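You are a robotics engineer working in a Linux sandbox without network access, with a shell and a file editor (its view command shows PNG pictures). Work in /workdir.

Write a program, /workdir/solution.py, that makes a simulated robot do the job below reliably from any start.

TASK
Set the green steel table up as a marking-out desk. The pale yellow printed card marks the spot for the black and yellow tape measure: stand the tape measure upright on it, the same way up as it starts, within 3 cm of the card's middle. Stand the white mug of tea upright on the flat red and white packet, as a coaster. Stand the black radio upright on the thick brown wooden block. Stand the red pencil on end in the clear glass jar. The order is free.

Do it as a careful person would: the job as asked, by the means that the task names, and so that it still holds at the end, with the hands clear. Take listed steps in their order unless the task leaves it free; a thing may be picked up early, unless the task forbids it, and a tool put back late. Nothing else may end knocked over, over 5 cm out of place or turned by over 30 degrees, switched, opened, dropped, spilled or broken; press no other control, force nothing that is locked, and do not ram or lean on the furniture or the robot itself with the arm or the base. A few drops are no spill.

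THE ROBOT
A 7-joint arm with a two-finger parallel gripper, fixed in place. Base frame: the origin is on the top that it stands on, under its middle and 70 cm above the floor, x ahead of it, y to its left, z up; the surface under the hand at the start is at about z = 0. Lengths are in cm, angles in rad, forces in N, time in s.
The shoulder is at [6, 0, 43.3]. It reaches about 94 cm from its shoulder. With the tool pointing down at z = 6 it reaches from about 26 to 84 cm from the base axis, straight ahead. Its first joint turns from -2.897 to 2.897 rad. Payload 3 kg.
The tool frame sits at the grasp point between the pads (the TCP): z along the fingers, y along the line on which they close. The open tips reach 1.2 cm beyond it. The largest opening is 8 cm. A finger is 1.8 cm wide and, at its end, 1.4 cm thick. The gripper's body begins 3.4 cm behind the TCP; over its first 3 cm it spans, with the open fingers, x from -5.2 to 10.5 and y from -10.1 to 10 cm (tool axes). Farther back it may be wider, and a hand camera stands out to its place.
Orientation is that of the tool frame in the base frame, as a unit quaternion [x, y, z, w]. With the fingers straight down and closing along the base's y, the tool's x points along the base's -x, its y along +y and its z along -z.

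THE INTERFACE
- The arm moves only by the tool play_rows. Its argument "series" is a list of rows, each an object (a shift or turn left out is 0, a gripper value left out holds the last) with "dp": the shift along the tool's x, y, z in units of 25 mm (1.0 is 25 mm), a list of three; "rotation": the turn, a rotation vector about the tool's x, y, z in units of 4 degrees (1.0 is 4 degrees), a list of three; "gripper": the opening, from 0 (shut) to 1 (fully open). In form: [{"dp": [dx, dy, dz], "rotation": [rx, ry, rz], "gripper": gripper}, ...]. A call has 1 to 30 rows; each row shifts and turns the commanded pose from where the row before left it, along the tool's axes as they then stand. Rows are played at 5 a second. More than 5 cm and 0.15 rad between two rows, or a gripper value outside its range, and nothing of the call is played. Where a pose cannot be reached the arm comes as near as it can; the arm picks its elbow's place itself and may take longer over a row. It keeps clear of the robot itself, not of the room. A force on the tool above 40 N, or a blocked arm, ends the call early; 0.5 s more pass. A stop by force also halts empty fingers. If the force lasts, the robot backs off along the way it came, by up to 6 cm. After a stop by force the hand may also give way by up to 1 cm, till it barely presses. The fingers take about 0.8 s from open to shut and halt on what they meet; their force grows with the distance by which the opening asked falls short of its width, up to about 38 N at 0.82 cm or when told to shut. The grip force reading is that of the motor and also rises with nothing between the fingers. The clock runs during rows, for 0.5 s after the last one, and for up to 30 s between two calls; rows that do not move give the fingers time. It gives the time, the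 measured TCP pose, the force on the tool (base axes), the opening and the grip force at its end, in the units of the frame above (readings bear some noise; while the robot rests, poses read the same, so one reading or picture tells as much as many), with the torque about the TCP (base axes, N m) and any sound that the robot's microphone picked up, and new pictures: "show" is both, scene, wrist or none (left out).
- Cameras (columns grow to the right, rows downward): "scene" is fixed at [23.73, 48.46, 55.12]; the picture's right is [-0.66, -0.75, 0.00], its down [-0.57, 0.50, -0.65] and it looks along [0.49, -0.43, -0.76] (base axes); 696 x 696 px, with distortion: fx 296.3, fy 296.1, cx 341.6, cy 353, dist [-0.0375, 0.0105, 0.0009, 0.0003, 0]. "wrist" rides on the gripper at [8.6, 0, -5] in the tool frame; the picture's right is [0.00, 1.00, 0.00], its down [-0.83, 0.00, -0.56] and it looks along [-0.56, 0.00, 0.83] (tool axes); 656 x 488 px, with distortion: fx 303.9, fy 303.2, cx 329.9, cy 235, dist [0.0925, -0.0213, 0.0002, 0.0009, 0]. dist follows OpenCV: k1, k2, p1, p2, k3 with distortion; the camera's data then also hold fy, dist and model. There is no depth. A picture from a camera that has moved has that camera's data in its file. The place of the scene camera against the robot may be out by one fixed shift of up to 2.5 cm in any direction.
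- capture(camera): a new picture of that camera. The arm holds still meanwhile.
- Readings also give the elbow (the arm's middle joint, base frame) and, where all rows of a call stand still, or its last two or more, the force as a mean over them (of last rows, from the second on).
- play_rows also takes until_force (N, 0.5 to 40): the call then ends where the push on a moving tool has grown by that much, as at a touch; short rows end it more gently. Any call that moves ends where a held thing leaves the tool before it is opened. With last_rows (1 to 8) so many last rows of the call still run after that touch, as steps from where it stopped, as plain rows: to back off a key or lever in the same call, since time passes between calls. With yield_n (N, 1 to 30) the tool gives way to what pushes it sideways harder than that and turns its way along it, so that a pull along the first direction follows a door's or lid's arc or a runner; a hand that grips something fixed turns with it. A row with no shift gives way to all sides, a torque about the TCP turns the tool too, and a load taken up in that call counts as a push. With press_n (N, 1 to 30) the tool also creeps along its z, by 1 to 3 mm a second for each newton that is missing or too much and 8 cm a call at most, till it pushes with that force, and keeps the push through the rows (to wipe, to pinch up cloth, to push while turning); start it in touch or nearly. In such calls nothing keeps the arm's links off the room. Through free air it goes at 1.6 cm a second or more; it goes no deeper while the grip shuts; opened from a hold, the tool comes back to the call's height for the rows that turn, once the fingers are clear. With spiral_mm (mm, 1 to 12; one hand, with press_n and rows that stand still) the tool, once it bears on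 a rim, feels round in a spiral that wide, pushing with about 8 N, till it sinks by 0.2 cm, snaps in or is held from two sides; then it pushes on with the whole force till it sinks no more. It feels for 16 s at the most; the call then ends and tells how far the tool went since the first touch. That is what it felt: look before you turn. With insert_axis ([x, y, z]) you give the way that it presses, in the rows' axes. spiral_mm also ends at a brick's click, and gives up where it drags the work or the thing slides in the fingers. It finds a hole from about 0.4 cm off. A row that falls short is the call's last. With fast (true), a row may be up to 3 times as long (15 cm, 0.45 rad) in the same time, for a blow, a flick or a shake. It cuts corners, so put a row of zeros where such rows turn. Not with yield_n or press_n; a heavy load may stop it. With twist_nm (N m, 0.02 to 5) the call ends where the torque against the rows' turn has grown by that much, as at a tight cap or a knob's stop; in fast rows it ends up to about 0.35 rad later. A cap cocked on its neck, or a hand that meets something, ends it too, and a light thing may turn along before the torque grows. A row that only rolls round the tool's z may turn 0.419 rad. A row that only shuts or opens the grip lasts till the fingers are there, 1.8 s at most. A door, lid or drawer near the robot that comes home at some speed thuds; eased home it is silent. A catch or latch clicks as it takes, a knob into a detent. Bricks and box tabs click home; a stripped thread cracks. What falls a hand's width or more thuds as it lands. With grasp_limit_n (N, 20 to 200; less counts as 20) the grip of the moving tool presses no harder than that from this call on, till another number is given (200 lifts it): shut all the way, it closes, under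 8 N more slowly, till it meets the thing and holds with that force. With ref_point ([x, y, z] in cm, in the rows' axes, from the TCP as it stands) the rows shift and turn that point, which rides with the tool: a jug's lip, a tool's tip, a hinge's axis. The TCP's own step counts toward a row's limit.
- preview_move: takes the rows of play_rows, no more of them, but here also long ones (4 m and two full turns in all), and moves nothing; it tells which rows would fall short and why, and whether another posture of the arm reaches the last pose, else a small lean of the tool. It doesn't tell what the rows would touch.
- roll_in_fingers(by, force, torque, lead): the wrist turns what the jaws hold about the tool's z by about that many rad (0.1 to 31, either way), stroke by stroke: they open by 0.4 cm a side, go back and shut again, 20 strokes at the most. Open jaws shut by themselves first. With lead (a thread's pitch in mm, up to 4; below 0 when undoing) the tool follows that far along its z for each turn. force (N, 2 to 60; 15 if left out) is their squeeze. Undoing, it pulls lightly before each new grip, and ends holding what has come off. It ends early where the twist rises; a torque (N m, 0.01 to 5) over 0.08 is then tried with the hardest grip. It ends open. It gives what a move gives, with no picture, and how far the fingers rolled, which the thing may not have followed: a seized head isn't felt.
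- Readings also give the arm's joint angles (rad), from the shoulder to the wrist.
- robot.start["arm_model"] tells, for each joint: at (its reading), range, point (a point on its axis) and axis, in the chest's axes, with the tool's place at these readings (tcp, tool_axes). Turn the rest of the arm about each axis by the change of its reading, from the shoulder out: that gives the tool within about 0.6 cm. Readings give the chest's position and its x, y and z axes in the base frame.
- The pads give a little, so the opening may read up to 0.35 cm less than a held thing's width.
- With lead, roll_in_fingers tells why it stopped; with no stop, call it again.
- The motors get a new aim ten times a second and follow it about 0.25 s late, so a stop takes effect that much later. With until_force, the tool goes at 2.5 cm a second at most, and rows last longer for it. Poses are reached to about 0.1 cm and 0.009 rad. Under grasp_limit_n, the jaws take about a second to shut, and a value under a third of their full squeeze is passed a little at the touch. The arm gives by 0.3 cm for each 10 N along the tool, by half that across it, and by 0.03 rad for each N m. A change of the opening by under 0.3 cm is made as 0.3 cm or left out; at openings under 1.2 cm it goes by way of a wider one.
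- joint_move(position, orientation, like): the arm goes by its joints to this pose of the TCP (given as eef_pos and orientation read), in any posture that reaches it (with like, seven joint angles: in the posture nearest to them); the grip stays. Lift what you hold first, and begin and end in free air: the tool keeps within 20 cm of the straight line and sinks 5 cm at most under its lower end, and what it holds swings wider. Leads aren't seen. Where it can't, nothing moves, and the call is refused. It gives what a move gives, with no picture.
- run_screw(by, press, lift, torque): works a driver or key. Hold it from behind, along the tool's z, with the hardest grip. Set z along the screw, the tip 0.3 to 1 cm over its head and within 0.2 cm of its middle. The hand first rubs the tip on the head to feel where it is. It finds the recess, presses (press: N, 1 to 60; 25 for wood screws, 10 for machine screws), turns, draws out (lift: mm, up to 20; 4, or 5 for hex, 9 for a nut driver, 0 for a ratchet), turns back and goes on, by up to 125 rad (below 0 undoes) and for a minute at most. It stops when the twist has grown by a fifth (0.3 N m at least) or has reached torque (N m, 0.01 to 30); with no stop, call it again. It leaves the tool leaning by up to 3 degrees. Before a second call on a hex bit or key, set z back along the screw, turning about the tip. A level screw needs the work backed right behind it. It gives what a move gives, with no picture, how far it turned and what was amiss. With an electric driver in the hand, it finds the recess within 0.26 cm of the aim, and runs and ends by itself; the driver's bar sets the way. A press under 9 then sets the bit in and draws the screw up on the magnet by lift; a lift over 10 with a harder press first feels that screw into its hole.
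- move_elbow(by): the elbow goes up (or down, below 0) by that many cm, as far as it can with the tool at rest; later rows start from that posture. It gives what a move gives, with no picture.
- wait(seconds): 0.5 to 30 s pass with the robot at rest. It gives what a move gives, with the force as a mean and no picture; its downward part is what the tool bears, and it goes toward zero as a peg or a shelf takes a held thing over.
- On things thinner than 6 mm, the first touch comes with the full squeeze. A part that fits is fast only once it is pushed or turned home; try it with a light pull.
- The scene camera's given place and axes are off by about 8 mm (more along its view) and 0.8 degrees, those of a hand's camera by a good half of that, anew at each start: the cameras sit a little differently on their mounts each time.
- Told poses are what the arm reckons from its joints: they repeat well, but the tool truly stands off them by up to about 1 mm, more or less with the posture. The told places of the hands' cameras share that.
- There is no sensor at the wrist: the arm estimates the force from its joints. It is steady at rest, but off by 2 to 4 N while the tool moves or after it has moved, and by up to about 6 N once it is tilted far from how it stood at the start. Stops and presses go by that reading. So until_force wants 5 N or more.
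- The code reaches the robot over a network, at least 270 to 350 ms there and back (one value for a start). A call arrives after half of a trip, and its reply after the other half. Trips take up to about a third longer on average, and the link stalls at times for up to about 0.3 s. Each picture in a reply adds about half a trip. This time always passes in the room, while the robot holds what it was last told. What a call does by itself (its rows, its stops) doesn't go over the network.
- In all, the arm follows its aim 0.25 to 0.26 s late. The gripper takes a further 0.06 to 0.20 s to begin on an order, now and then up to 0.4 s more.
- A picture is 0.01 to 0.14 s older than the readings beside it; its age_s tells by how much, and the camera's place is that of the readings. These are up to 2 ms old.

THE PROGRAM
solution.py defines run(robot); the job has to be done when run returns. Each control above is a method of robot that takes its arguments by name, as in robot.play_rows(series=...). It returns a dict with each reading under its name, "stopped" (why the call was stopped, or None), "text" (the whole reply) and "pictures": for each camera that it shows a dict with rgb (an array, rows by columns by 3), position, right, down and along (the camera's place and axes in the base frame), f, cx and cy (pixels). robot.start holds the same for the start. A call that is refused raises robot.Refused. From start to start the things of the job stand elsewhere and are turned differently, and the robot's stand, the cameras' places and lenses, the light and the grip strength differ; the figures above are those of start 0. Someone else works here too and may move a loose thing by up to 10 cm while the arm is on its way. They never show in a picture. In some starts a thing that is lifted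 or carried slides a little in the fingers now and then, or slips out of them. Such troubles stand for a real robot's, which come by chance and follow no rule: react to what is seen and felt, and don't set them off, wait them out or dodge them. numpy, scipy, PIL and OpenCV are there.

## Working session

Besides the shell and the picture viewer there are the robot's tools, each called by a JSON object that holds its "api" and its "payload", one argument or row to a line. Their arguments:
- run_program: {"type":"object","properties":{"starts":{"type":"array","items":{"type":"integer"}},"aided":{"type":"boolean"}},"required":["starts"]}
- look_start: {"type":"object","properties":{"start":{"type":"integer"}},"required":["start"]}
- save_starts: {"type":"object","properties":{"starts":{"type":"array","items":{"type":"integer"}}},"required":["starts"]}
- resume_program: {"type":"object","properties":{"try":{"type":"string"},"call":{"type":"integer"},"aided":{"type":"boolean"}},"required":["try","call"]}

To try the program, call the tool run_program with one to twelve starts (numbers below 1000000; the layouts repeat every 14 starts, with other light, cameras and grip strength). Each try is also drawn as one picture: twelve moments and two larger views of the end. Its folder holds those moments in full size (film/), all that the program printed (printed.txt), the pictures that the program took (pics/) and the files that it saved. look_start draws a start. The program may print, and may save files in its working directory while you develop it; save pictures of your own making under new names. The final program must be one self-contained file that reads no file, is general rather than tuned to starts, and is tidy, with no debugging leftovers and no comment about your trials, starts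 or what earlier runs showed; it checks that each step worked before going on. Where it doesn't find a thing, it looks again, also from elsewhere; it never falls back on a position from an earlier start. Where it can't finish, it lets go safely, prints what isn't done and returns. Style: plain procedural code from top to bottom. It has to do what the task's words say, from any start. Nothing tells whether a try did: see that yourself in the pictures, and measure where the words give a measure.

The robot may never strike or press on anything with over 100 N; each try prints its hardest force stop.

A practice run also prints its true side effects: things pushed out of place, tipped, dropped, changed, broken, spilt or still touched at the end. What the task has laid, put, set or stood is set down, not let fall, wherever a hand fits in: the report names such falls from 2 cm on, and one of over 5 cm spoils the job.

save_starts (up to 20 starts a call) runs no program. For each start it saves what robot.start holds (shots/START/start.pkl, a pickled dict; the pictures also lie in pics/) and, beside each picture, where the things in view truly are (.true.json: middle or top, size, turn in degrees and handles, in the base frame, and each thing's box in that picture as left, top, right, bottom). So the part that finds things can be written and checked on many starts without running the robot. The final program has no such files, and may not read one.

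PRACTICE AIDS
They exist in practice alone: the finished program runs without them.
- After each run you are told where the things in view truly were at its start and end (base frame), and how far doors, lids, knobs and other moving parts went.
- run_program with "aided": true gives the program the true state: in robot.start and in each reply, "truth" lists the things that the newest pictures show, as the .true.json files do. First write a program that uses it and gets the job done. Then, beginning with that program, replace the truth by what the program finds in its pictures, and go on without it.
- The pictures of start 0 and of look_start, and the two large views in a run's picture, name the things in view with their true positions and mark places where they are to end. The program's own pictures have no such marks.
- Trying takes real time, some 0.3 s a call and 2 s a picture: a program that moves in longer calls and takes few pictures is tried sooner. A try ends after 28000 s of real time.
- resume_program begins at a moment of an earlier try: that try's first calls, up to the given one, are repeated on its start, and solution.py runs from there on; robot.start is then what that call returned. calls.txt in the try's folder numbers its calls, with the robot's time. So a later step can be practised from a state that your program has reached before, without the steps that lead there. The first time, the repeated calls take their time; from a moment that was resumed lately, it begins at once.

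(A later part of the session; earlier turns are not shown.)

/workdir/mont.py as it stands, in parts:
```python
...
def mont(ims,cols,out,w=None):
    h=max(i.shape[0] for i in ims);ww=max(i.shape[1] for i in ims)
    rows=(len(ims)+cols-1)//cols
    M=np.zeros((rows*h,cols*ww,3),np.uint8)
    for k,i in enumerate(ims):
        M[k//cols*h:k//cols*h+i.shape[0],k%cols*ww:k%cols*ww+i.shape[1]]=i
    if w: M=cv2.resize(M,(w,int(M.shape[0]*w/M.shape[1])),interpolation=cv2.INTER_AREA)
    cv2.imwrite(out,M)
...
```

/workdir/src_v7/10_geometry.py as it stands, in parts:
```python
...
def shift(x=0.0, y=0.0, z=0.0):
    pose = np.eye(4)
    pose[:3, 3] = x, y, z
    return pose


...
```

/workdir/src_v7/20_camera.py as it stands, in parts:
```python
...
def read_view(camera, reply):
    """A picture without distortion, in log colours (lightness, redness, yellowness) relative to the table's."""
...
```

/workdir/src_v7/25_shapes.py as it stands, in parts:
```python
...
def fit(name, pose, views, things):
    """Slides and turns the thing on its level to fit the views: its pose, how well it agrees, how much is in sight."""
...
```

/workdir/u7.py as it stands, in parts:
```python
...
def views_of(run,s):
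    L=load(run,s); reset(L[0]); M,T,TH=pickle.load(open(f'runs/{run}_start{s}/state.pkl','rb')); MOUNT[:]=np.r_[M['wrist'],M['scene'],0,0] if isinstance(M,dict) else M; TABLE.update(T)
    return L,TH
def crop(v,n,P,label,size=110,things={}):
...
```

{"api": "run_program", "payload": {
  "starts": [231,245,243,251,250,247,241,249,259,257,240,242]
}}

```text
start 231: the program ran to its end; ended at 369 s after 131 calls; force stops 0; side effects: none; picture: runs/038_start231/film.png
truly, at the start (base frame, cm): tape measure middle [15.0, -26.5, 3.3], turned -45.0 degrees; job card middle [61.1, -15.1, 0.0], turned 168.0 degrees; mug middle [33.6, -37.8, 4.8], turned 117.0 degrees; disc packet middle [45.1, -24.2, 1.3], turned 77.0 degrees; radio middle [60.0, 32.4, 9.6], turned 129.0 degrees; timber offcut middle [88.2, 7.7, 3.0], turned -45.0 degrees; carpenter pencil middle [53.6, 15.7, 0.4], turned -101.0 degrees; brush jar top [62.6, 9.4, 0.4], turned -108.0 degrees
truly, at the end (base frame, cm): tape measure middle [60.9, -15.1, 3.4], turned -12.0 degrees; job card middle [61.1, -15.1, 0.0], turned 168.0 degrees; mug middle [43.5, -23.2, 7.2], turned 137.0 degrees; disc packet middle [45.1, -24.2, 1.2], turned 77.0 degrees; radio middle [89.0, 6.5, 15.6], turned 132.0 degrees; timber offcut middle [88.2, 7.7, 3.0], turned -45.0 degrees; carpenter pencil middle [62.6, 9.0, 5.9], turned 83.0 degrees; brush jar top [62.6, 9.4, 0.4], turned -108.0 degrees; brush jar middle [62.6, 9.4, 4.5], turned -108.0 degrees

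start 245: the program ran to its end; ended at 436 s after 151 calls; force stops 0; side effects: none; picture: runs/038_start245/film.png
truly, at the start (base frame, cm): tape measure middle [15.0, -26.5, 3.3], turned -45.0 degrees; job card middle [61.1, -15.1, 0.0], turned 168.0 degrees; mug middle [33.6, -37.8, 4.8], turned 117.0 degrees; disc packet middle [45.1, -24.2, 1.3], turned 77.0 degrees; radio middle [60.0, 32.4, 9.6], turned 129.0 degrees; timber offcut middle [88.2, 7.7, 3.0], turned -45.0 degrees; carpenter pencil middle [53.6, 15.7, 0.4], turned -101.0 degrees; brush jar top [62.6, 9.4, 0.4], turned -108.0 degrees; brush jar middle [62.6, 9.4, 4.5], turned -108.0 degrees
truly, at the end (base frame, cm): tape measure middle [60.9, -15.1, 3.4], turned -12.0 degrees; job card middle [61.1, -15.1, 0.0], turned 168.0 degrees; mug middle [43.9, -23.3, 7.2], turned 135.0 degrees; disc packet middle [45.1, -24.2, 1.2], turned 77.0 degrees; radio middle [88.6, 6.2, 15.6], turned 130.0 degrees; timber offcut middle [88.2, 7.7, 3.0], turned -45.0 degrees; carpenter pencil middle [62.8, 9.4, 5.9], turned -77.0 degrees; brush jar top [62.6, 9.4, 0.4], turned -108.0 degrees; brush jar middle [62.6, 9.4, 4.5], turned -108.0 degrees

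start 243: the program ran to its end; ended at 350 s after 126 calls; force stops 0; side effects: none; picture: runs/038_start243/film.png
truly, at the start (base frame, cm): tape measure middle [47.2, 16.6, 3.3], turned 0.0 degrees; job card middle [27.0, 30.7, 0.0], turned 92.0 degrees; mug middle [31.8, 10.3, 4.8], turned 14.0 degrees; disc packet middle [43.8, 37.6, 1.3], turned -118.0 degrees; radio middle [15.0, 75.9, 9.6], turned 0.0 degrees; timber offcut middle [47.0, 74.7, 3.0], turned 0.0 degrees; carpenter pencil middle [25.6, 43.9, 0.4], turned 165.0 degrees; brush jar top [38.5, 54.9, 0.4], turned 178.0 degrees; radio volume knob middle [20.2, 70.8, 5.6], turned to 0.0 degrees (shut 0.0, open 270.0); radio tuning knob middle [24.9, 70.8, 5.6], turned to 0.0 degrees (shut 0.0, open 270.0)
truly, at the end (base frame, cm): tape measure middle [27.1, 30.7, 3.4], turned 31.0 degrees; job card middle [27.0, 30.7, 0.0], turned 92.0 degrees; mug middle [45.8, 38.3, 7.2], turned 14.0 degrees; disc packet middle [43.8, 37.6, 1.2], turned -118.0 degrees; radio middle [47.3, 73.4, 15.6], turned 0.0 degrees; timber offcut middle [47.0, 74.7, 3.0], turned 0.0 degrees; carpenter pencil middle [39.7, 54.4, 5.9], turned -23.0 degrees; brush jar top [38.5, 54.9, 0.4], turned 178.0 degrees; radio volume knob middle [52.5, 68.2, 11.6], turned to 0.0 degrees (shut 0.0, open 270.0); brush jar middle [38.5, 54.9, 4.5], turned 178.0 degrees; radio tuning knob middle [57.2, 68.2, 11.6], turned to 0.0 degrees (shut 0.0, open 270.0)
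truly, parts that move: radio volume knob turns from 0 (shut) to 270 (open) degrees: 0 at the start, 0 to 0 on the way, 0 at the end; radio tuning knob turns from 0 (shut) to 270 (open) degrees: 0 at the start, 0 to 0 on the way, 0 at the end

start 251: the program ran to its end; ended at 412 s after 143 calls; force stops 0; side effects: none; picture: runs/038_start251/film.png
truly, at the start (base frame, cm): tape measure middle [41.8, -64.8, 3.3], turned 0.0 degrees; job card middle [43.3, -54.8, 0.0], turned -62.0 degrees; mug middle [62.9, -62.5, 4.8], turned 155.0 degrees; disc packet middle [64.0, -43.1, 1.3], turned 23.0 degrees; radio middle [35.3, -6.3, 9.6], turned -4.0 degrees; timber offcut middle [71.7, 4.8, 3.0], turned 170.0 degrees; carpenter pencil middle [69.4, -29.8, 0.4], turned 34.0 degrees; brush jar top [47.4, -20.6, 0.4], turned 114.0 degrees; brush jar middle [47.4, -20.6, 4.5], turned 114.0 degrees; radio volume knob middle [40.1, -11.8, 5.6], turned to 0.0 degrees (shut 0.0, open 270.0); radio tuning knob middle [44.8, -12.1, 5.6], turned to 0.0 degrees (shut 0.0, open 270.0)
truly, at the end (base frame, cm): tape measure middle [43.3, -54.7, 3.4], turned -2.0 degrees; job card middle [43.3, -54.8, 0.0], turned -62.0 degrees; mug middle [62.2, -42.1, 7.2], turned 157.0 degrees; disc packet middle [64.0, -43.1, 1.2], turned 23.0 degrees; radio middle [70.8, 6.0, 15.6], turned -12.0 degrees; timber offcut middle [71.7, 4.8, 3.0], turned 170.0 degrees; carpenter pencil middle [47.6, -21.0, 5.9], turned -67.0 degrees; brush jar top [47.4, -20.6, 0.4], turned 114.0 degrees; brush jar middle [47.4, -20.6, 4.5], turned 114.0 degrees
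truly, parts that move: radio volume knob turns from 0 (shut) to 270 (open) degrees: 0 at the start, 0 to 0 on the way, 0 at the end; radio tuning knob turns from 0 (shut) to 270 (open) degrees: 0 at the start, 0 to 0 on the way, 0 at the end

start 250: the program ran to its end; ended at 1003 s after 249 calls; force stops 0; side effects: none; picture: runs/038_start250/film.png
truly, at the start (base frame, cm): tape measure middle [21.9, -62.7, 3.3], turned 0.0 degrees; job card middle [25.3, -38.1, 0.0], turned 64.0 degrees; mug middle [44.3, -63.2, 4.8], turned -38.0 degrees; disc packet middle [44.6, -45.4, 1.3], turned 41.0 degrees; radio middle [29.0, 9.3, 9.6], turned -178.0 degrees; timber offcut middle [67.0, 12.7, 3.0], turned -38.0 degrees; carpenter pencil middle [46.2, -15.7, 0.4], turned 177.0 degrees; brush jar top [67.1, -27.8, 0.4], turned 115.0 degrees
truly, at the end (base frame, cm): tape measure middle [25.3, -38.0, 3.4], turned 4.0 degrees; job card middle [25.3, -38.1, 0.0], turned 64.0 degrees; mug middle [46.1, -46.0, 7.2], turned -16.0 degrees; disc packet middle [44.6, -45.4, 1.2], turned 41.0 degrees; radio middle [29.0, 9.3, 9.6], turned -178.0 degrees; timber offcut middle [67.0, 12.7, 3.0], turned -38.0 degrees; carpenter pencil middle [54.1, -31.2, 0.4], turned -102.0 degrees; brush jar top [67.1, -27.8, 0.4], turned 115.0 degrees; radio volume knob middle [23.7, 14.2, 5.6], turned to 0.0 degrees (shut 0.0, open 270.0); radio tuning knob middle [19.0, 14.1, 5.6], turned to 0.0 degrees (shut 0.0, open 270.0)
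truly, parts that move: radio volume knob turns from 0 (shut) to 270 (open) degrees: 0 at the start, 0 to 0 on the way, 0 at the end; radio tuning knob turns from 0 (shut) to 270 (open) degrees: 0 at the start, 0 to 0 on the way, 0 at the end
Not done: the pencil is not seen standing in its place at the jar.
Not done: the radio is not seen standing in its place at the block.

start 247: the program ran to its end; ended at 335 s after 116 calls; force stops 0; side effects: none; picture: runs/038_start247/film.png
truly, at the start (base frame, cm): tape measure middle [47.5, -58.7, 3.3], turned 0.0 degrees; job card middle [48.0, -51.8, 0.0], turned 0.0 degrees; mug middle [62.2, -63.9, 4.8], turned -144.0 degrees; disc packet middle [73.2, -48.3, 1.3], turned -47.0 degrees; radio middle [40.6, 1.4, 9.6], turned -79.0 degrees; timber offcut middle [69.5, -15.7, 3.0], turned -74.0 degrees; carpenter pencil middle [46.5, -42.2, 0.4], turned 173.0 degrees; brush jar top [51.6, -25.2, 0.4], turned 55.0 degrees; radio tuning knob middle [37.5, -9.3, 5.6], turned to 0.0 degrees (shut 0.0, open 270.0); radio volume knob middle [36.6, -4.7, 5.6], turned to 0.0 degrees (shut 0.0, open 270.0); brush jar middle [51.6, -25.2, 4.5], turned 55.0 degrees
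truly, at the end (base frame, cm): tape measure middle [48.0, -51.8, 3.4], turned 0.0 degrees; job card middle [48.0, -51.8, 0.0], turned 0.0 degrees; mug middle [71.9, -49.2, 7.2], turned -137.0 degrees; disc packet middle [73.2, -48.3, 1.2], turned -47.0 degrees; radio middle [69.9, -15.6, 15.6], turned -74.0 degrees; timber offcut middle [69.5, -15.7, 3.0], turned -74.0 degrees; carpenter pencil middle [51.8, -25.1, 5.9], turned 33.0 degrees; brush jar top [51.6, -25.2, 0.4], turned 55.0 degrees; radio volume knob middle [66.4, -22.0, 11.6], turned to 0.0 degrees (shut 0.0, open 270.0); radio tuning knob middle [67.6, -26.5, 11.6], turned to 0.0 degrees (shut 0.0, open 270.0); brush jar middle [51.6, -25.2, 4.5], turned 55.0 degrees
truly, parts that move: radio tuning knob turns from 0 (shut) to 270 (open) degrees: 0 at the start, 0 to 0 on the way, 0 at the end; radio volume knob turns from 0 (shut) to 270 (open) degrees: 0 at the start, 0 to 0 on the way, 0 at the end

start 241: the program ran to its end; ended at 404 s after 141 calls; force stops 0; side effects: none; picture: runs/038_start241/film.png
truly, at the start (base frame, cm): tape measure middle [84.1, -10.9, 3.3], turned 45.0 degrees; job card middle [67.3, 8.3, 0.0], turned 53.0 degrees; mug middle [86.2, 9.4, 4.8], turned -49.0 degrees; disc packet middle [72.3, 30.9, 1.3], turned -155.0 degrees; radio middle [22.7, 23.7, 9.6], turned -98.0 degrees; timber offcut middle [39.5, 57.8, 3.0], turned -14.0 degrees; carpenter pencil middle [55.2, 17.5, 0.4], turned 92.0 degrees; brush jar top [55.6, 35.3, 0.4], turned -29.0 degrees; brush jar middle [55.6, 35.3, 4.5], turned -29.0 degrees; radio tuning knob middle [16.3, 14.6, 5.6], turned to 0.0 degrees (shut 0.0, open 270.0)
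truly, at the end (base frame, cm): tape measure middle [67.3, 8.3, 3.4], turned 54.0 degrees; job card middle [67.3, 8.3, 0.0], turned 53.0 degrees; mug middle [73.5, 29.8, 7.2], turned -34.0 degrees; disc packet middle [72.4, 30.9, 1.2], turned -155.0 degrees; radio middle [39.8, 58.3, 15.6], turned -15.0 degrees; timber offcut middle [39.5, 57.8, 3.0], turned -14.0 degrees; carpenter pencil middle [55.8, 35.3, 5.9], turned -44.0 degrees; brush jar top [55.6, 35.3, 0.4], turned -29.0 degrees; radio tuning knob middle [48.0, 50.9, 11.6], turned to 0.0 degrees (shut 0.0, open 270.0); brush jar middle [55.6, 35.3, 4.5], turned -29.0 degrees; radio volume knob middle [43.5, 52.0, 11.6], turned to 0.0 degrees (shut 0.0, open 270.0)
truly, parts that move: radio tuning knob turns from 0 (shut) to 270 (open) degrees: 0 at the start, 0 to 0 on the way, 0 at the end; radio volume knob turns from 0 (shut) to 270 (open) degrees: 0 at the start, 0 to 0 on the way, 0 at the end

start 249: the program ran to its end; ended at 339 s after 118 calls; force stops 0; side effects: none; picture: runs/038_start249/film.png
truly, at the start (base frame, cm): tape measure middle [42.3, -42.5, 3.3], turned 0.0 degrees; job card middle [45.0, -37.0, 0.0], turned 0.0 degrees; mug middle [65.7, -54.1, 4.8], turned 86.0 degrees; disc packet middle [62.6, -26.3, 1.3], turned 117.0 degrees; radio middle [35.4, 4.0, 9.6], turned 157.0 degrees; timber offcut middle [63.7, 12.7, 3.0], turned 81.0 degrees; carpenter pencil middle [50.6, -19.0, 0.4], turned -59.0 degrees; brush jar top [39.0, -23.0, 0.4], turned -125.0 degrees; brush jar middle [39.0, -23.0, 4.5], turned -125.0 degrees
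truly, at the end (base frame, cm): tape measure middle [45.0, -36.8, 3.4], turned 0.0 degrees; job card middle [45.0, -36.9, 0.0], turned 0.0 degrees; mug middle [62.0, -24.3, 7.2], turned 101.0 degrees; disc packet middle [62.6, -26.3, 1.2], turned 117.0 degrees; radio middle [63.4, 13.6, 15.6], turned 79.0 degrees; timber offcut middle [63.7, 12.7, 3.0], turned 81.0 degrees; carpenter pencil middle [39.0, -22.8, 5.9], turned 100.0 degrees; brush jar top [39.0, -23.0, 0.4], turned -125.0 degrees; brush jar middle [39.0, -23.0, 4.5], turned -125.0 degrees
truly, parts that move: radio volume knob turns from 0 (shut) to 270 (open) degrees: 0 at the start, 0 to 0 on the way, 0 at the end; radio tuning knob turns from 0 (shut) to 270 (open) degrees: 0 at the start, 0 to 0 on the way, 0 at the end

start 259: the program ran to its end; ended at 373 s after 132 calls; force stops 0; side effects: none; picture: runs/038_start259/film.png
truly, at the start (base frame, cm): tape measure middle [15.0, -26.5, 3.3], turned -45.0 degrees; job card middle [61.1, -15.1, 0.0], turned 168.0 degrees; mug middle [33.6, -37.8, 4.8], turned 117.0 degrees; disc packet middle [45.1, -24.2, 1.3], turned 77.0 degrees; radio middle [60.0, 32.4, 9.6], turned 129.0 degrees; timber offcut middle [88.2, 7.7, 3.0], turned -45.0 degrees; carpenter pencil middle [53.6, 15.7, 0.4], turned -101.0 degrees; brush jar top [62.6, 9.4, 0.4], turned -108.0 degrees; brush jar middle [62.6, 9.4, 4.5], turned -108.0 degrees
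truly, at the end (base frame, cm): tape measure middle [60.9, -15.1, 3.4], turned -12.0 degrees; job card middle [61.1, -15.1, 0.0], turned 168.0 degrees; mug middle [43.5, -23.1, 7.2], turned 137.0 degrees; disc packet middle [45.1, -24.2, 1.2], turned 77.0 degrees; radio middle [88.4, 6.3, 15.6], turned 130.0 degrees; timber offcut middle [88.2, 7.7, 3.0], turned -45.0 degrees; carpenter pencil middle [62.6, 9.0, 5.9], turned 82.0 degrees; brush jar top [62.7, 9.4, 0.4], turned -108.0 degrees; brush jar middle [62.7, 9.4, 4.5], turned -108.0 degrees

start 257: the program ran to its end; ended at 357 s after 122 calls; force stops 0; side effects: none; picture: runs/038_start257/film.png
truly, at the start (base frame, cm): tape measure middle [47.2, 16.6, 3.3], turned 0.0 degrees; job card middle [27.0, 30.7, 0.0], turned 92.0 degrees; mug middle [31.8, 10.3, 4.8], turned 14.0 degrees; disc packet middle [43.8, 37.6, 1.3], turned -118.0 degrees; radio middle [15.0, 75.9, 9.6], turned 0.0 degrees; timber offcut middle [47.0, 74.7, 3.0], turned 0.0 degrees; carpenter pencil middle [25.6, 43.9, 0.4], turned 165.0 degrees; brush jar top [38.5, 54.9, 0.4], turned 178.0 degrees
truly, at the end (base frame, cm): tape measure middle [27.1, 30.8, 3.4], turned 31.0 degrees; job card middle [27.0, 30.7, 0.0], turned 92.0 degrees; mug middle [45.7, 38.3, 7.2], turned 15.0 degrees; disc packet middle [43.8, 37.6, 1.2], turned -118.0 degrees; radio middle [47.5, 73.6, 15.6], turned -1.0 degrees; timber offcut middle [47.0, 74.7, 3.0], turned 0.0 degrees; carpenter pencil middle [38.3, 54.9, 5.9], turned -45.0 degrees; brush jar top [38.5, 54.9, 0.4], turned 178.0 degrees; radio volume knob middle [52.6, 68.3, 11.6], turned to 0.0 degrees (shut 0.0, open 270.0); brush jar middle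 [38.5, 54.9, 4.5], turned 178.0 degrees; radio tuning knob middle [57.3, 68.2, 11.6], turned to 0.0 degrees (shut 0.0, open 270.0)
truly, parts that move: radio volume knob turns from 0 (shut) to 270 (open) degrees: 0 at the start, 0 to 0 on the way, 0 at the end; radio tuning knob turns from 0 (shut) to 270 (open) degrees: 0 at the start, 0 to 0 on the way, 0 at the end

start 240: the program ran to its end; ended at 445 s after 159 calls; force stops 0; side effects: none; picture: runs/038_start240/film.png
truly, at the start (base frame, cm): tape measure middle [90.4, -3.7, 3.3], turned 45.0 degrees; job card middle [74.0, 11.5, 0.0], turned -9.0 degrees; mug middle [86.6, 2.8, 4.8], turned -139.0 degrees; disc packet middle [79.8, 30.5, 1.3], turned 150.0 degrees; radio middle [25.2, 28.0, 9.6], turned 123.0 degrees; timber offcut middle [48.1, 60.2, 3.0], turned 96.0 degrees; carpenter pencil middle [62.7, 34.3, 0.4], turned 88.0 degrees; brush jar top [64.7, 45.9, 0.4], turned -133.0 degrees; long timber middle [28.2, -19.9, 1.3], turned 46.0 degrees; long timber middle [39.5, -31.2, 1.3], turned 46.0 degrees
truly, at the end (base frame, cm): tape measure middle [74.1, 11.8, 3.4], turned 66.0 degrees; job card middle [74.0, 11.5, 0.0], turned -9.0 degrees; mug middle [79.7, 28.6, 7.2], turned -86.0 degrees; disc packet middle [79.8, 30.5, 1.2], turned 150.0 degrees; radio middle [47.5, 60.2, 15.6], turned 96.0 degrees; timber offcut middle [48.1, 60.2, 3.0], turned 96.0 degrees; carpenter pencil middle [64.6, 46.0, 5.9], turned -38.0 degrees; brush jar top [64.7, 45.9, 0.4], turned -133.0 degrees; brush jar middle [64.7, 45.9, 4.5], turned -133.0 degrees; radio volume knob middle [52.1, 65.9, 11.6], turned to 0.0 degrees (shut 0.0, open 270.0); radio tuning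 knob middle [51.6, 70.6, 11.6], turned to 0.0 degrees (shut 0.0, open 270.0)
truly, parts that move: radio volume knob turns from 0 (shut) to 270 (open) degrees: 0 at the start, 0 to 0 on the way, 0 at the end; radio tuning knob turns from 0 (shut) to 270 (open) degrees: 0 at the start, 0 to 0 on the way, 0 at the end

start 242: the program ran to its end; ended at 446 s after 160 calls; force stops 0; side effects: none; picture: runs/038_start242/film.png
truly, at the start (base frame, cm): tape measure middle [54.4, -58.4, 3.3], turned 0.0 degrees; job card middle [47.7, -41.0, 0.0], turned -91.0 degrees; mug middle [75.3, -59.6, 4.8], turned 124.0 degrees; disc packet middle [62.5, -38.2, 1.3], turned -86.0 degrees; radio middle [41.9, 12.1, 9.6], turned -174.0 degrees; timber offcut middle [74.1, -5.2, 3.0], turned 105.0 degrees; carpenter pencil middle [39.2, -19.7, 0.4], turned 80.0 degrees; brush jar top [57.6, -15.2, 0.4], turned 83.0 degrees; brush jar middle [57.6, -15.2, 4.5], turned 83.0 degrees
truly, at the end (base frame, cm): tape measure middle [47.8, -41.0, 3.4], turned -1.0 degrees; job card middle [47.7, -41.0, 0.0], turned -91.0 degrees; mug middle [61.5, -36.6, 7.2], turned 141.0 degrees; disc packet middle [62.5, -38.2, 1.2], turned -86.0 degrees; radio middle [73.6, -5.4, 15.6], turned 105.0 degrees; timber offcut middle [74.1, -5.2, 3.0], turned 105.0 degrees; carpenter pencil middle [57.5, -15.1, 5.9], turned -90.0 degrees; brush jar top [57.6, -15.2, 0.4], turned 83.0 degrees; brush jar middle [57.6, -15.2, 4.5], turned 83.0 degrees; radio tuning knob middle [75.9, 5.4, 11.6], turned to 159.9 degrees (shut 0.0, open 270.0)
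truly, parts that move: radio volume knob turns from 0 (shut) to 270 (open) degrees: 0 at the start, 0 to 0 on the way, 0 at the end; radio tuning knob turns from 0 (shut) to 270 (open) degrees: 159.9 at the start, 159.9 to 159.9 on the way, 159.9 at the end
```

```bash
cd /workdir; python rep.py 038 245 251 241 240 242 | cut -c1-600; grep -v "^   #" runs/038_start250/dev.txt | cut -c1-130 | head -70
```

```text
240 : pencil->jar c4.5 dz-0.09 OK | mug->packet c3.5 dz0.16 OK | radio->block c1.7 dz-0.25 OK | tape->card c7.0 [#109 play_ 7  t320 [89.68, -3.83, 5.06] F [-1.2, -0.4, -1.9] gap 6.2 out of reach, approached as far as the arm can: row 6 (row 6: the arm is stretched; short by 0.6 cm and 0.017 rad)] nopick FAIL | tape->card c6.4 SLID dz-0.09 FAIL | tape->card c1.2 dz0.04 OK |
241 : pencil->jar c3.6 {LOCATE pencil False} dz0.08 OK | mug->packet c1.8 {track(side) radio sure q0.69 s0.70 (22.7 23.4 0.0 y83)} dz0.10 OK | radio->block c4.8 dz-0.40 OK | tape->card c0.8 SLID dz-0.09 FAIL | tape->card c0.4 dz0.02 OK |
242 : {LOCATE tape False} {LOCATE tape False} {LOCATE tape False} {LOCATE tape False} {LOCATE tape False} pencil->jar c3.7 dz-0.19 OK | PLAN NONE of 0 mug->None c6.5 dz0.06 FAIL | mug->packet c7.5 dz0.30 OK | radio->block c1.6 dz-0.30 OK | tape->card c0.6 SLID dz-0.09 FAIL | tape->card c0.5 dz0.00 OK |
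245 : radio->block c3.4 dz0.37 OK | pencil->jar c6.4 [#63 play_ 17  t189 [54.39, 18.19, 14.49] F [-0.1, -1.8, 1.0] gap 0.0 stopped in row 1: the held thing left the tool] NOCARRY dz3.93 LOST pencil LOST pencil FAIL | pencil->jar c5.7 {LOCATE pencil False} dz0.22 OK | mug->packet c1.8 dz0.09 OK | tape->card c1.2 dz0.05 OK |
251 : pencil->jar c3.9 {LOCATE pencil False} dz0.17 OK | mug->packet c5.8 SLID dz-2.48 FAIL | mug->packet c2.8 dz0.20 OK | radio->block c2.8 dz0.49 OK | tape->card c0.5 dz0.02 OK |
MOUNT 10 [-0.09, 0.02, -0.19, 0.15, 0.05, 0.32, -0.79, -0.43, 0.56, -0.76, -0.12, -0.15, 1.89, 1.75]
  LOCATE radio True (28.8 9.2 0.0 y3)
  LOCATE block True (66.8 12.8 0.0 y142)
  LOCATE packet True (44.5 -45.2 0.0 y41)
  LOCATE mug True (42.9 -61.9 0.0 y-39)
  LOCATE tape True (21.9 -62.5 0.0 y178)
  LOCATE card True (25.3 -38.0 0.0 y64)
  LOCATE pencil True (46.1 -15.6 0.0 y177)
  LOCATE jar True (66.9 -27.6 0.0 y0)
PLAN pencil->jar c3.3 g[4.5 0.  1.4] ax[-0.09  0.   -1.  ] lift11 place(66.9 -26.5 10.4 y-90)
  LOCATE jar True (69.1 -33.6 0.0 y0)
  track(side) jar sure q0.30 s1.00 (69.1 -33.6 0.0 y0)
  track pencil sure q1.00 s2.00 (46.2 -15.6 0.0 y177)
PICK pencil False
JOB pencil try 1 in_place False cpu 73
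PLAN pencil->jar c3.3 g[4.4 0.  1.4] ax[-0.  0. -1.] lift11 place(68.9 -32.7 10.3 y-95)
  track pencil sure q1.00 s1.92 (46.1 -15.6 0.0 y177)
  track pencil sure q1.00 s1.31 (46.1 -15.6 0.0 y177)
  track pencil sure q0.96 s1.19 (46.2 -15.6 0.0 y177)
PICK pencil True
  track jar UNSURE q0.14 s0.67 (69.1 -33.6 0.0 y0)
CARRY pencil->jar False dz 0.87
ANEW None len10
  LOCATE jar True (66.9 -27.8 0.0 y0)
  track(side) jar sure q0.17 s1.58 (66.9 -27.8 0.0 y0)
CARRY pencil->None False dz 6.18
ANEW None len7
  LOCATE jar True (69.3 -34.2 0.0 y0)
  track(side) jar sure q0.30 s1.00 (69.3 -34.2 0.0 y0)
CARRY pencil->None True dz 0.04
  LOCATE jar True (67.0 -27.7 0.0 y0)
  track(side) jar sure q0.35 s2.00 (67.0 -27.7 0.0 y0)
  track pencil sure q1.00 s2.00 (54.0 -31.1 0.0 y-102)
JOB pencil try 2 in_place False cpu 134
PLAN pencil->jar c4.8 g[4.4 0.  1.4] ax[-0.  0. -1.] lift11 place(66.8 -26.7 10.3 y-95)
  track pencil sure q1.00 s2.00 (54.0 -31.1 0.0 y-102)
  track pencil sure q1.00 s1.95 (54.0 -31.1 0.0 y-102)
  LOCATE jar True (69.3 -34.4 0.0 y0)
  track(side) jar sure q0.30 s1.00 (69.3 -34.4 0.0 y0)
  track pencil sure q0.97 s1.45 (54.0 -31.1 0.0 y-102)
PICK pencil False
JOB pencil try 3 in_place False cpu 184
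PLAN pencil->jar c4.6 g[4.4 0.  1.4] ax[-0.  0. -1.] lift11 place(69.3 -33.4 10.3 y-110)
  LOCATE jar True (67.0 -27.8 0.0 y0)
  track(side) jar sure q0.27 s2.00 (67.0 -27.8 0.0 y0)
  track pencil sure q1.00 s2.00 (54.0 -31.1 0.0 y-102)
PICK pencil False
JOB pencil try 4 in_place False cpu 238
PLAN pencil->jar c4.8 g[4.4 0.  1.4] ax[-0.  0. -1.] lift11 place(66.7 -26.8 10.3 y-95)
  track pencil sure q1.00 s2.00 (54.0 -31.1 0.0 y-102)
  track pencil sure q1.00 s1.95 (54.0 -31.1 0.0 y-102)
  LOCATE jar True (69.4 -34.4 0.0 y0)
  track(side) jar sure q0.30 s1.00 (69.4 -34.4 0.0 y0)
  track pencil sure q0.97 s1.45 (54.0 -31.1 0.0 y-102)
PICK pencil False
JOB pencil try 5 in_place False cpu 290
PLAN pencil->jar c4.6 g[4.4 0.  1.4] ax[-0.  0. -1.] lift11 place(69.4 -33.4 10.3 y-110)
  LOCATE jar True (66.9 -27.8 0.0 y0)
  track(side) jar sure q0.27 s2.00 (66.9 -27.8 0.0 y0)
  track pencil sure q1.00 s2.00 (54.0 -31.2 0.0 y-102)
PICK pencil False
JOB pencil try 6 in_place False cpu 345
PLAN mug->packet c2.0 g[-3.2 -1.9  7.2] ax[ 0. -0. -1.] lift5 place(40.8 -45.9 9.7 y101)
  LOCATE jar True (69.2 -34.0 0.0 y0)
  track(side) jar sure q0.30 s1.00 (69.2 -34.0 0.0 y0)
  track mug sure q0.89 s1.88 (42.9 -61.9 0.0 y-39)
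PICK mug False
JOB mug try 1 in_place False cpu 393
PLAN mug->packet c2.0 g[-3.2 -1.9  7.2] ax[ 0. -0. -1.] lift5 place(40.8 -45.9 9.7 y101)
  track mug sure q0.89 s1.88 (42.9 -61.9 0.0 y-39)
```

```bash
cd /workdir; sed -n '/^PLAN pencil/,/PICK pencil False/p' runs/038_start250/dev.txt | head -6 | cut -c1-100; cat > u81.py <<'E'
from u7 import *
import sys
L,TH=views_of('038',250)
o=[]
J=shift(67.0,-27.7); K=shift(69.3,-34.2)
for r in L:
    if r.get('n') in (20,21,22) and r.get('pictures') or r is L[0]:
        T=r.get('things') or TH
        for cam in r['pictures']:
            v=read_view(cam,r)
            print(r.get('n'),cam,np.round(fit('jar',J,[v],T)[1:],2),np.round(fit('jar',K,[v],T)[1:],2))
            for P in (J,K):
                c=crop(v,'jar',P,cam,150)
                if c is not None and cam=='scene': o.append(c)
mont(o,4,'v/a.png')
E
OMP_NUM_THREADS=1 python u81.py; grep -c "PICK.*False" runs/038_start250/dev.txt; grep -v "^   #" runs/038_start250/dev.txt | grep "JOB\|PLAN radio\|NONE" | tail -32 | cut -c1-90
```

```text
PLAN pencil->jar c3.3 g[4.5 0.  1.4] ax[-0.09  0.   -1.  ] lift11 place(66.9 -26.5 10.4 y-90)
   #16 play_ 14  t61 [41.17, -15.41, 10.4] F [0.9, 0.2, 1.1] gap 2.92 q [-0.5, 0.4, 0.2, 2.7, 0.4, -
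   #17 play_ 1 both t62 [41.17, -15.4, 10.42] F [0.9, 0.2, 1.2] gap 2.92 q [-0.5, 0.4, 0.2, 2.7, 0.4
  LOCATE jar True (69.1 -33.6 0.0 y0)
  track(side) jar sure q0.30 s1.00 (69.1 -33.6 0.0 y0)
  track pencil sure q1.00 s2.00 (46.2 -15.6 0.0 y177)
None scene [0.3 1. ] [0.87 1.  ]
None wrist [1.3 1. ] [0. 1.]
22 scene [0.3 1. ] [0.89 1.  ]
22 wrist [0. 0.] [0. 0.]
24
JOB mug try 2 in_place True cpu 447
PLAN radio->block c7.9 g[ 1.5 -0.2 17.8] ax[-0.17 -0.25 -0.95] lift8 place(67.9 11.7 23.8 
JOB radio try 1 in_place False cpu 468
PLAN radio->block c7.9 g[ 1.5 -0.2 17.8] ax[-0.17 -0.25 -0.95] lift8 place(67.9 11.7 23.8 
JOB radio try 2 in_place False cpu 488
PLAN radio->block c7.9 g[ 1.5 -0.2 17.8] ax[-0.17 -0.25 -0.95] lift8 place(67.9 11.7 23.8 
JOB radio try 3 in_place False cpu 509
PLAN radio->block c7.9 g[ 1.5 -0.2 17.8] ax[-0.17 -0.25 -0.95] lift8 place(67.9 11.7 23.8 
JOB radio try 4 in_place False cpu 529
PLAN radio->block c7.9 g[ 1.5 -0.2 17.8] ax[-0.17 -0.25 -0.95] lift8 place(67.9 11.7 23.8 
JOB radio try 5 in_place False cpu 552
PLAN radio->block c7.9 g[ 1.5 -0.2 17.8] ax[-0.17 -0.25 -0.95] lift8 place(67.9 11.7 23.8 
JOB radio try 6 in_place False cpu 571
JOB tape try 1 in_place True cpu 595
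JOB pencil try 7 in_place False cpu 603
JOB pencil try 8 in_place False cpu 612
JOB pencil try 9 in_place False cpu 618
JOB pencil try 10 in_place False cpu 626
JOB pencil try 11 in_place False cpu 633
JOB pencil try 12 in_place False cpu 641
PLAN radio->block c7.9 g[ 1.5 -0.2 17.8] ax[-0.17 -0.25 -0.95] lift8 place(67.9 11.7 23.8 
JOB radio try 7 in_place False cpu 646
PLAN radio->block c7.9 g[ 1.5 -0.2 17.8] ax[-0.17 -0.25 -0.95] lift8 place(67.9 11.7 23.8 
JOB radio try 8 in_place False cpu 651
PLAN radio->block c7.9 g[ 1.5 -0.2 17.8] ax[-0.17 -0.25 -0.95] lift8 place(67.9 11.7 23.8 
JOB radio try 9 in_place False cpu 657
PLAN radio->block c7.9 g[ 1.5 -0.2 17.8] ax[-0.17 -0.25 -0.95] lift8 place(67.9 11.7 23.8 
JOB radio try 10 in_place False cpu 662
PLAN radio->block c7.9 g[ 1.5 -0.2 17.8] ax[-0.17 -0.25 -0.95] lift8 place(67.9 11.7 23.8 
JOB radio try 11 in_place False cpu 667
PLAN radio->block c7.9 g[ 1.5 -0.2 17.8] ax[-0.17 -0.25 -0.95] lift8 place(67.9 11.7 23.8 
JOB radio try 12 in_place False cpu 672
```

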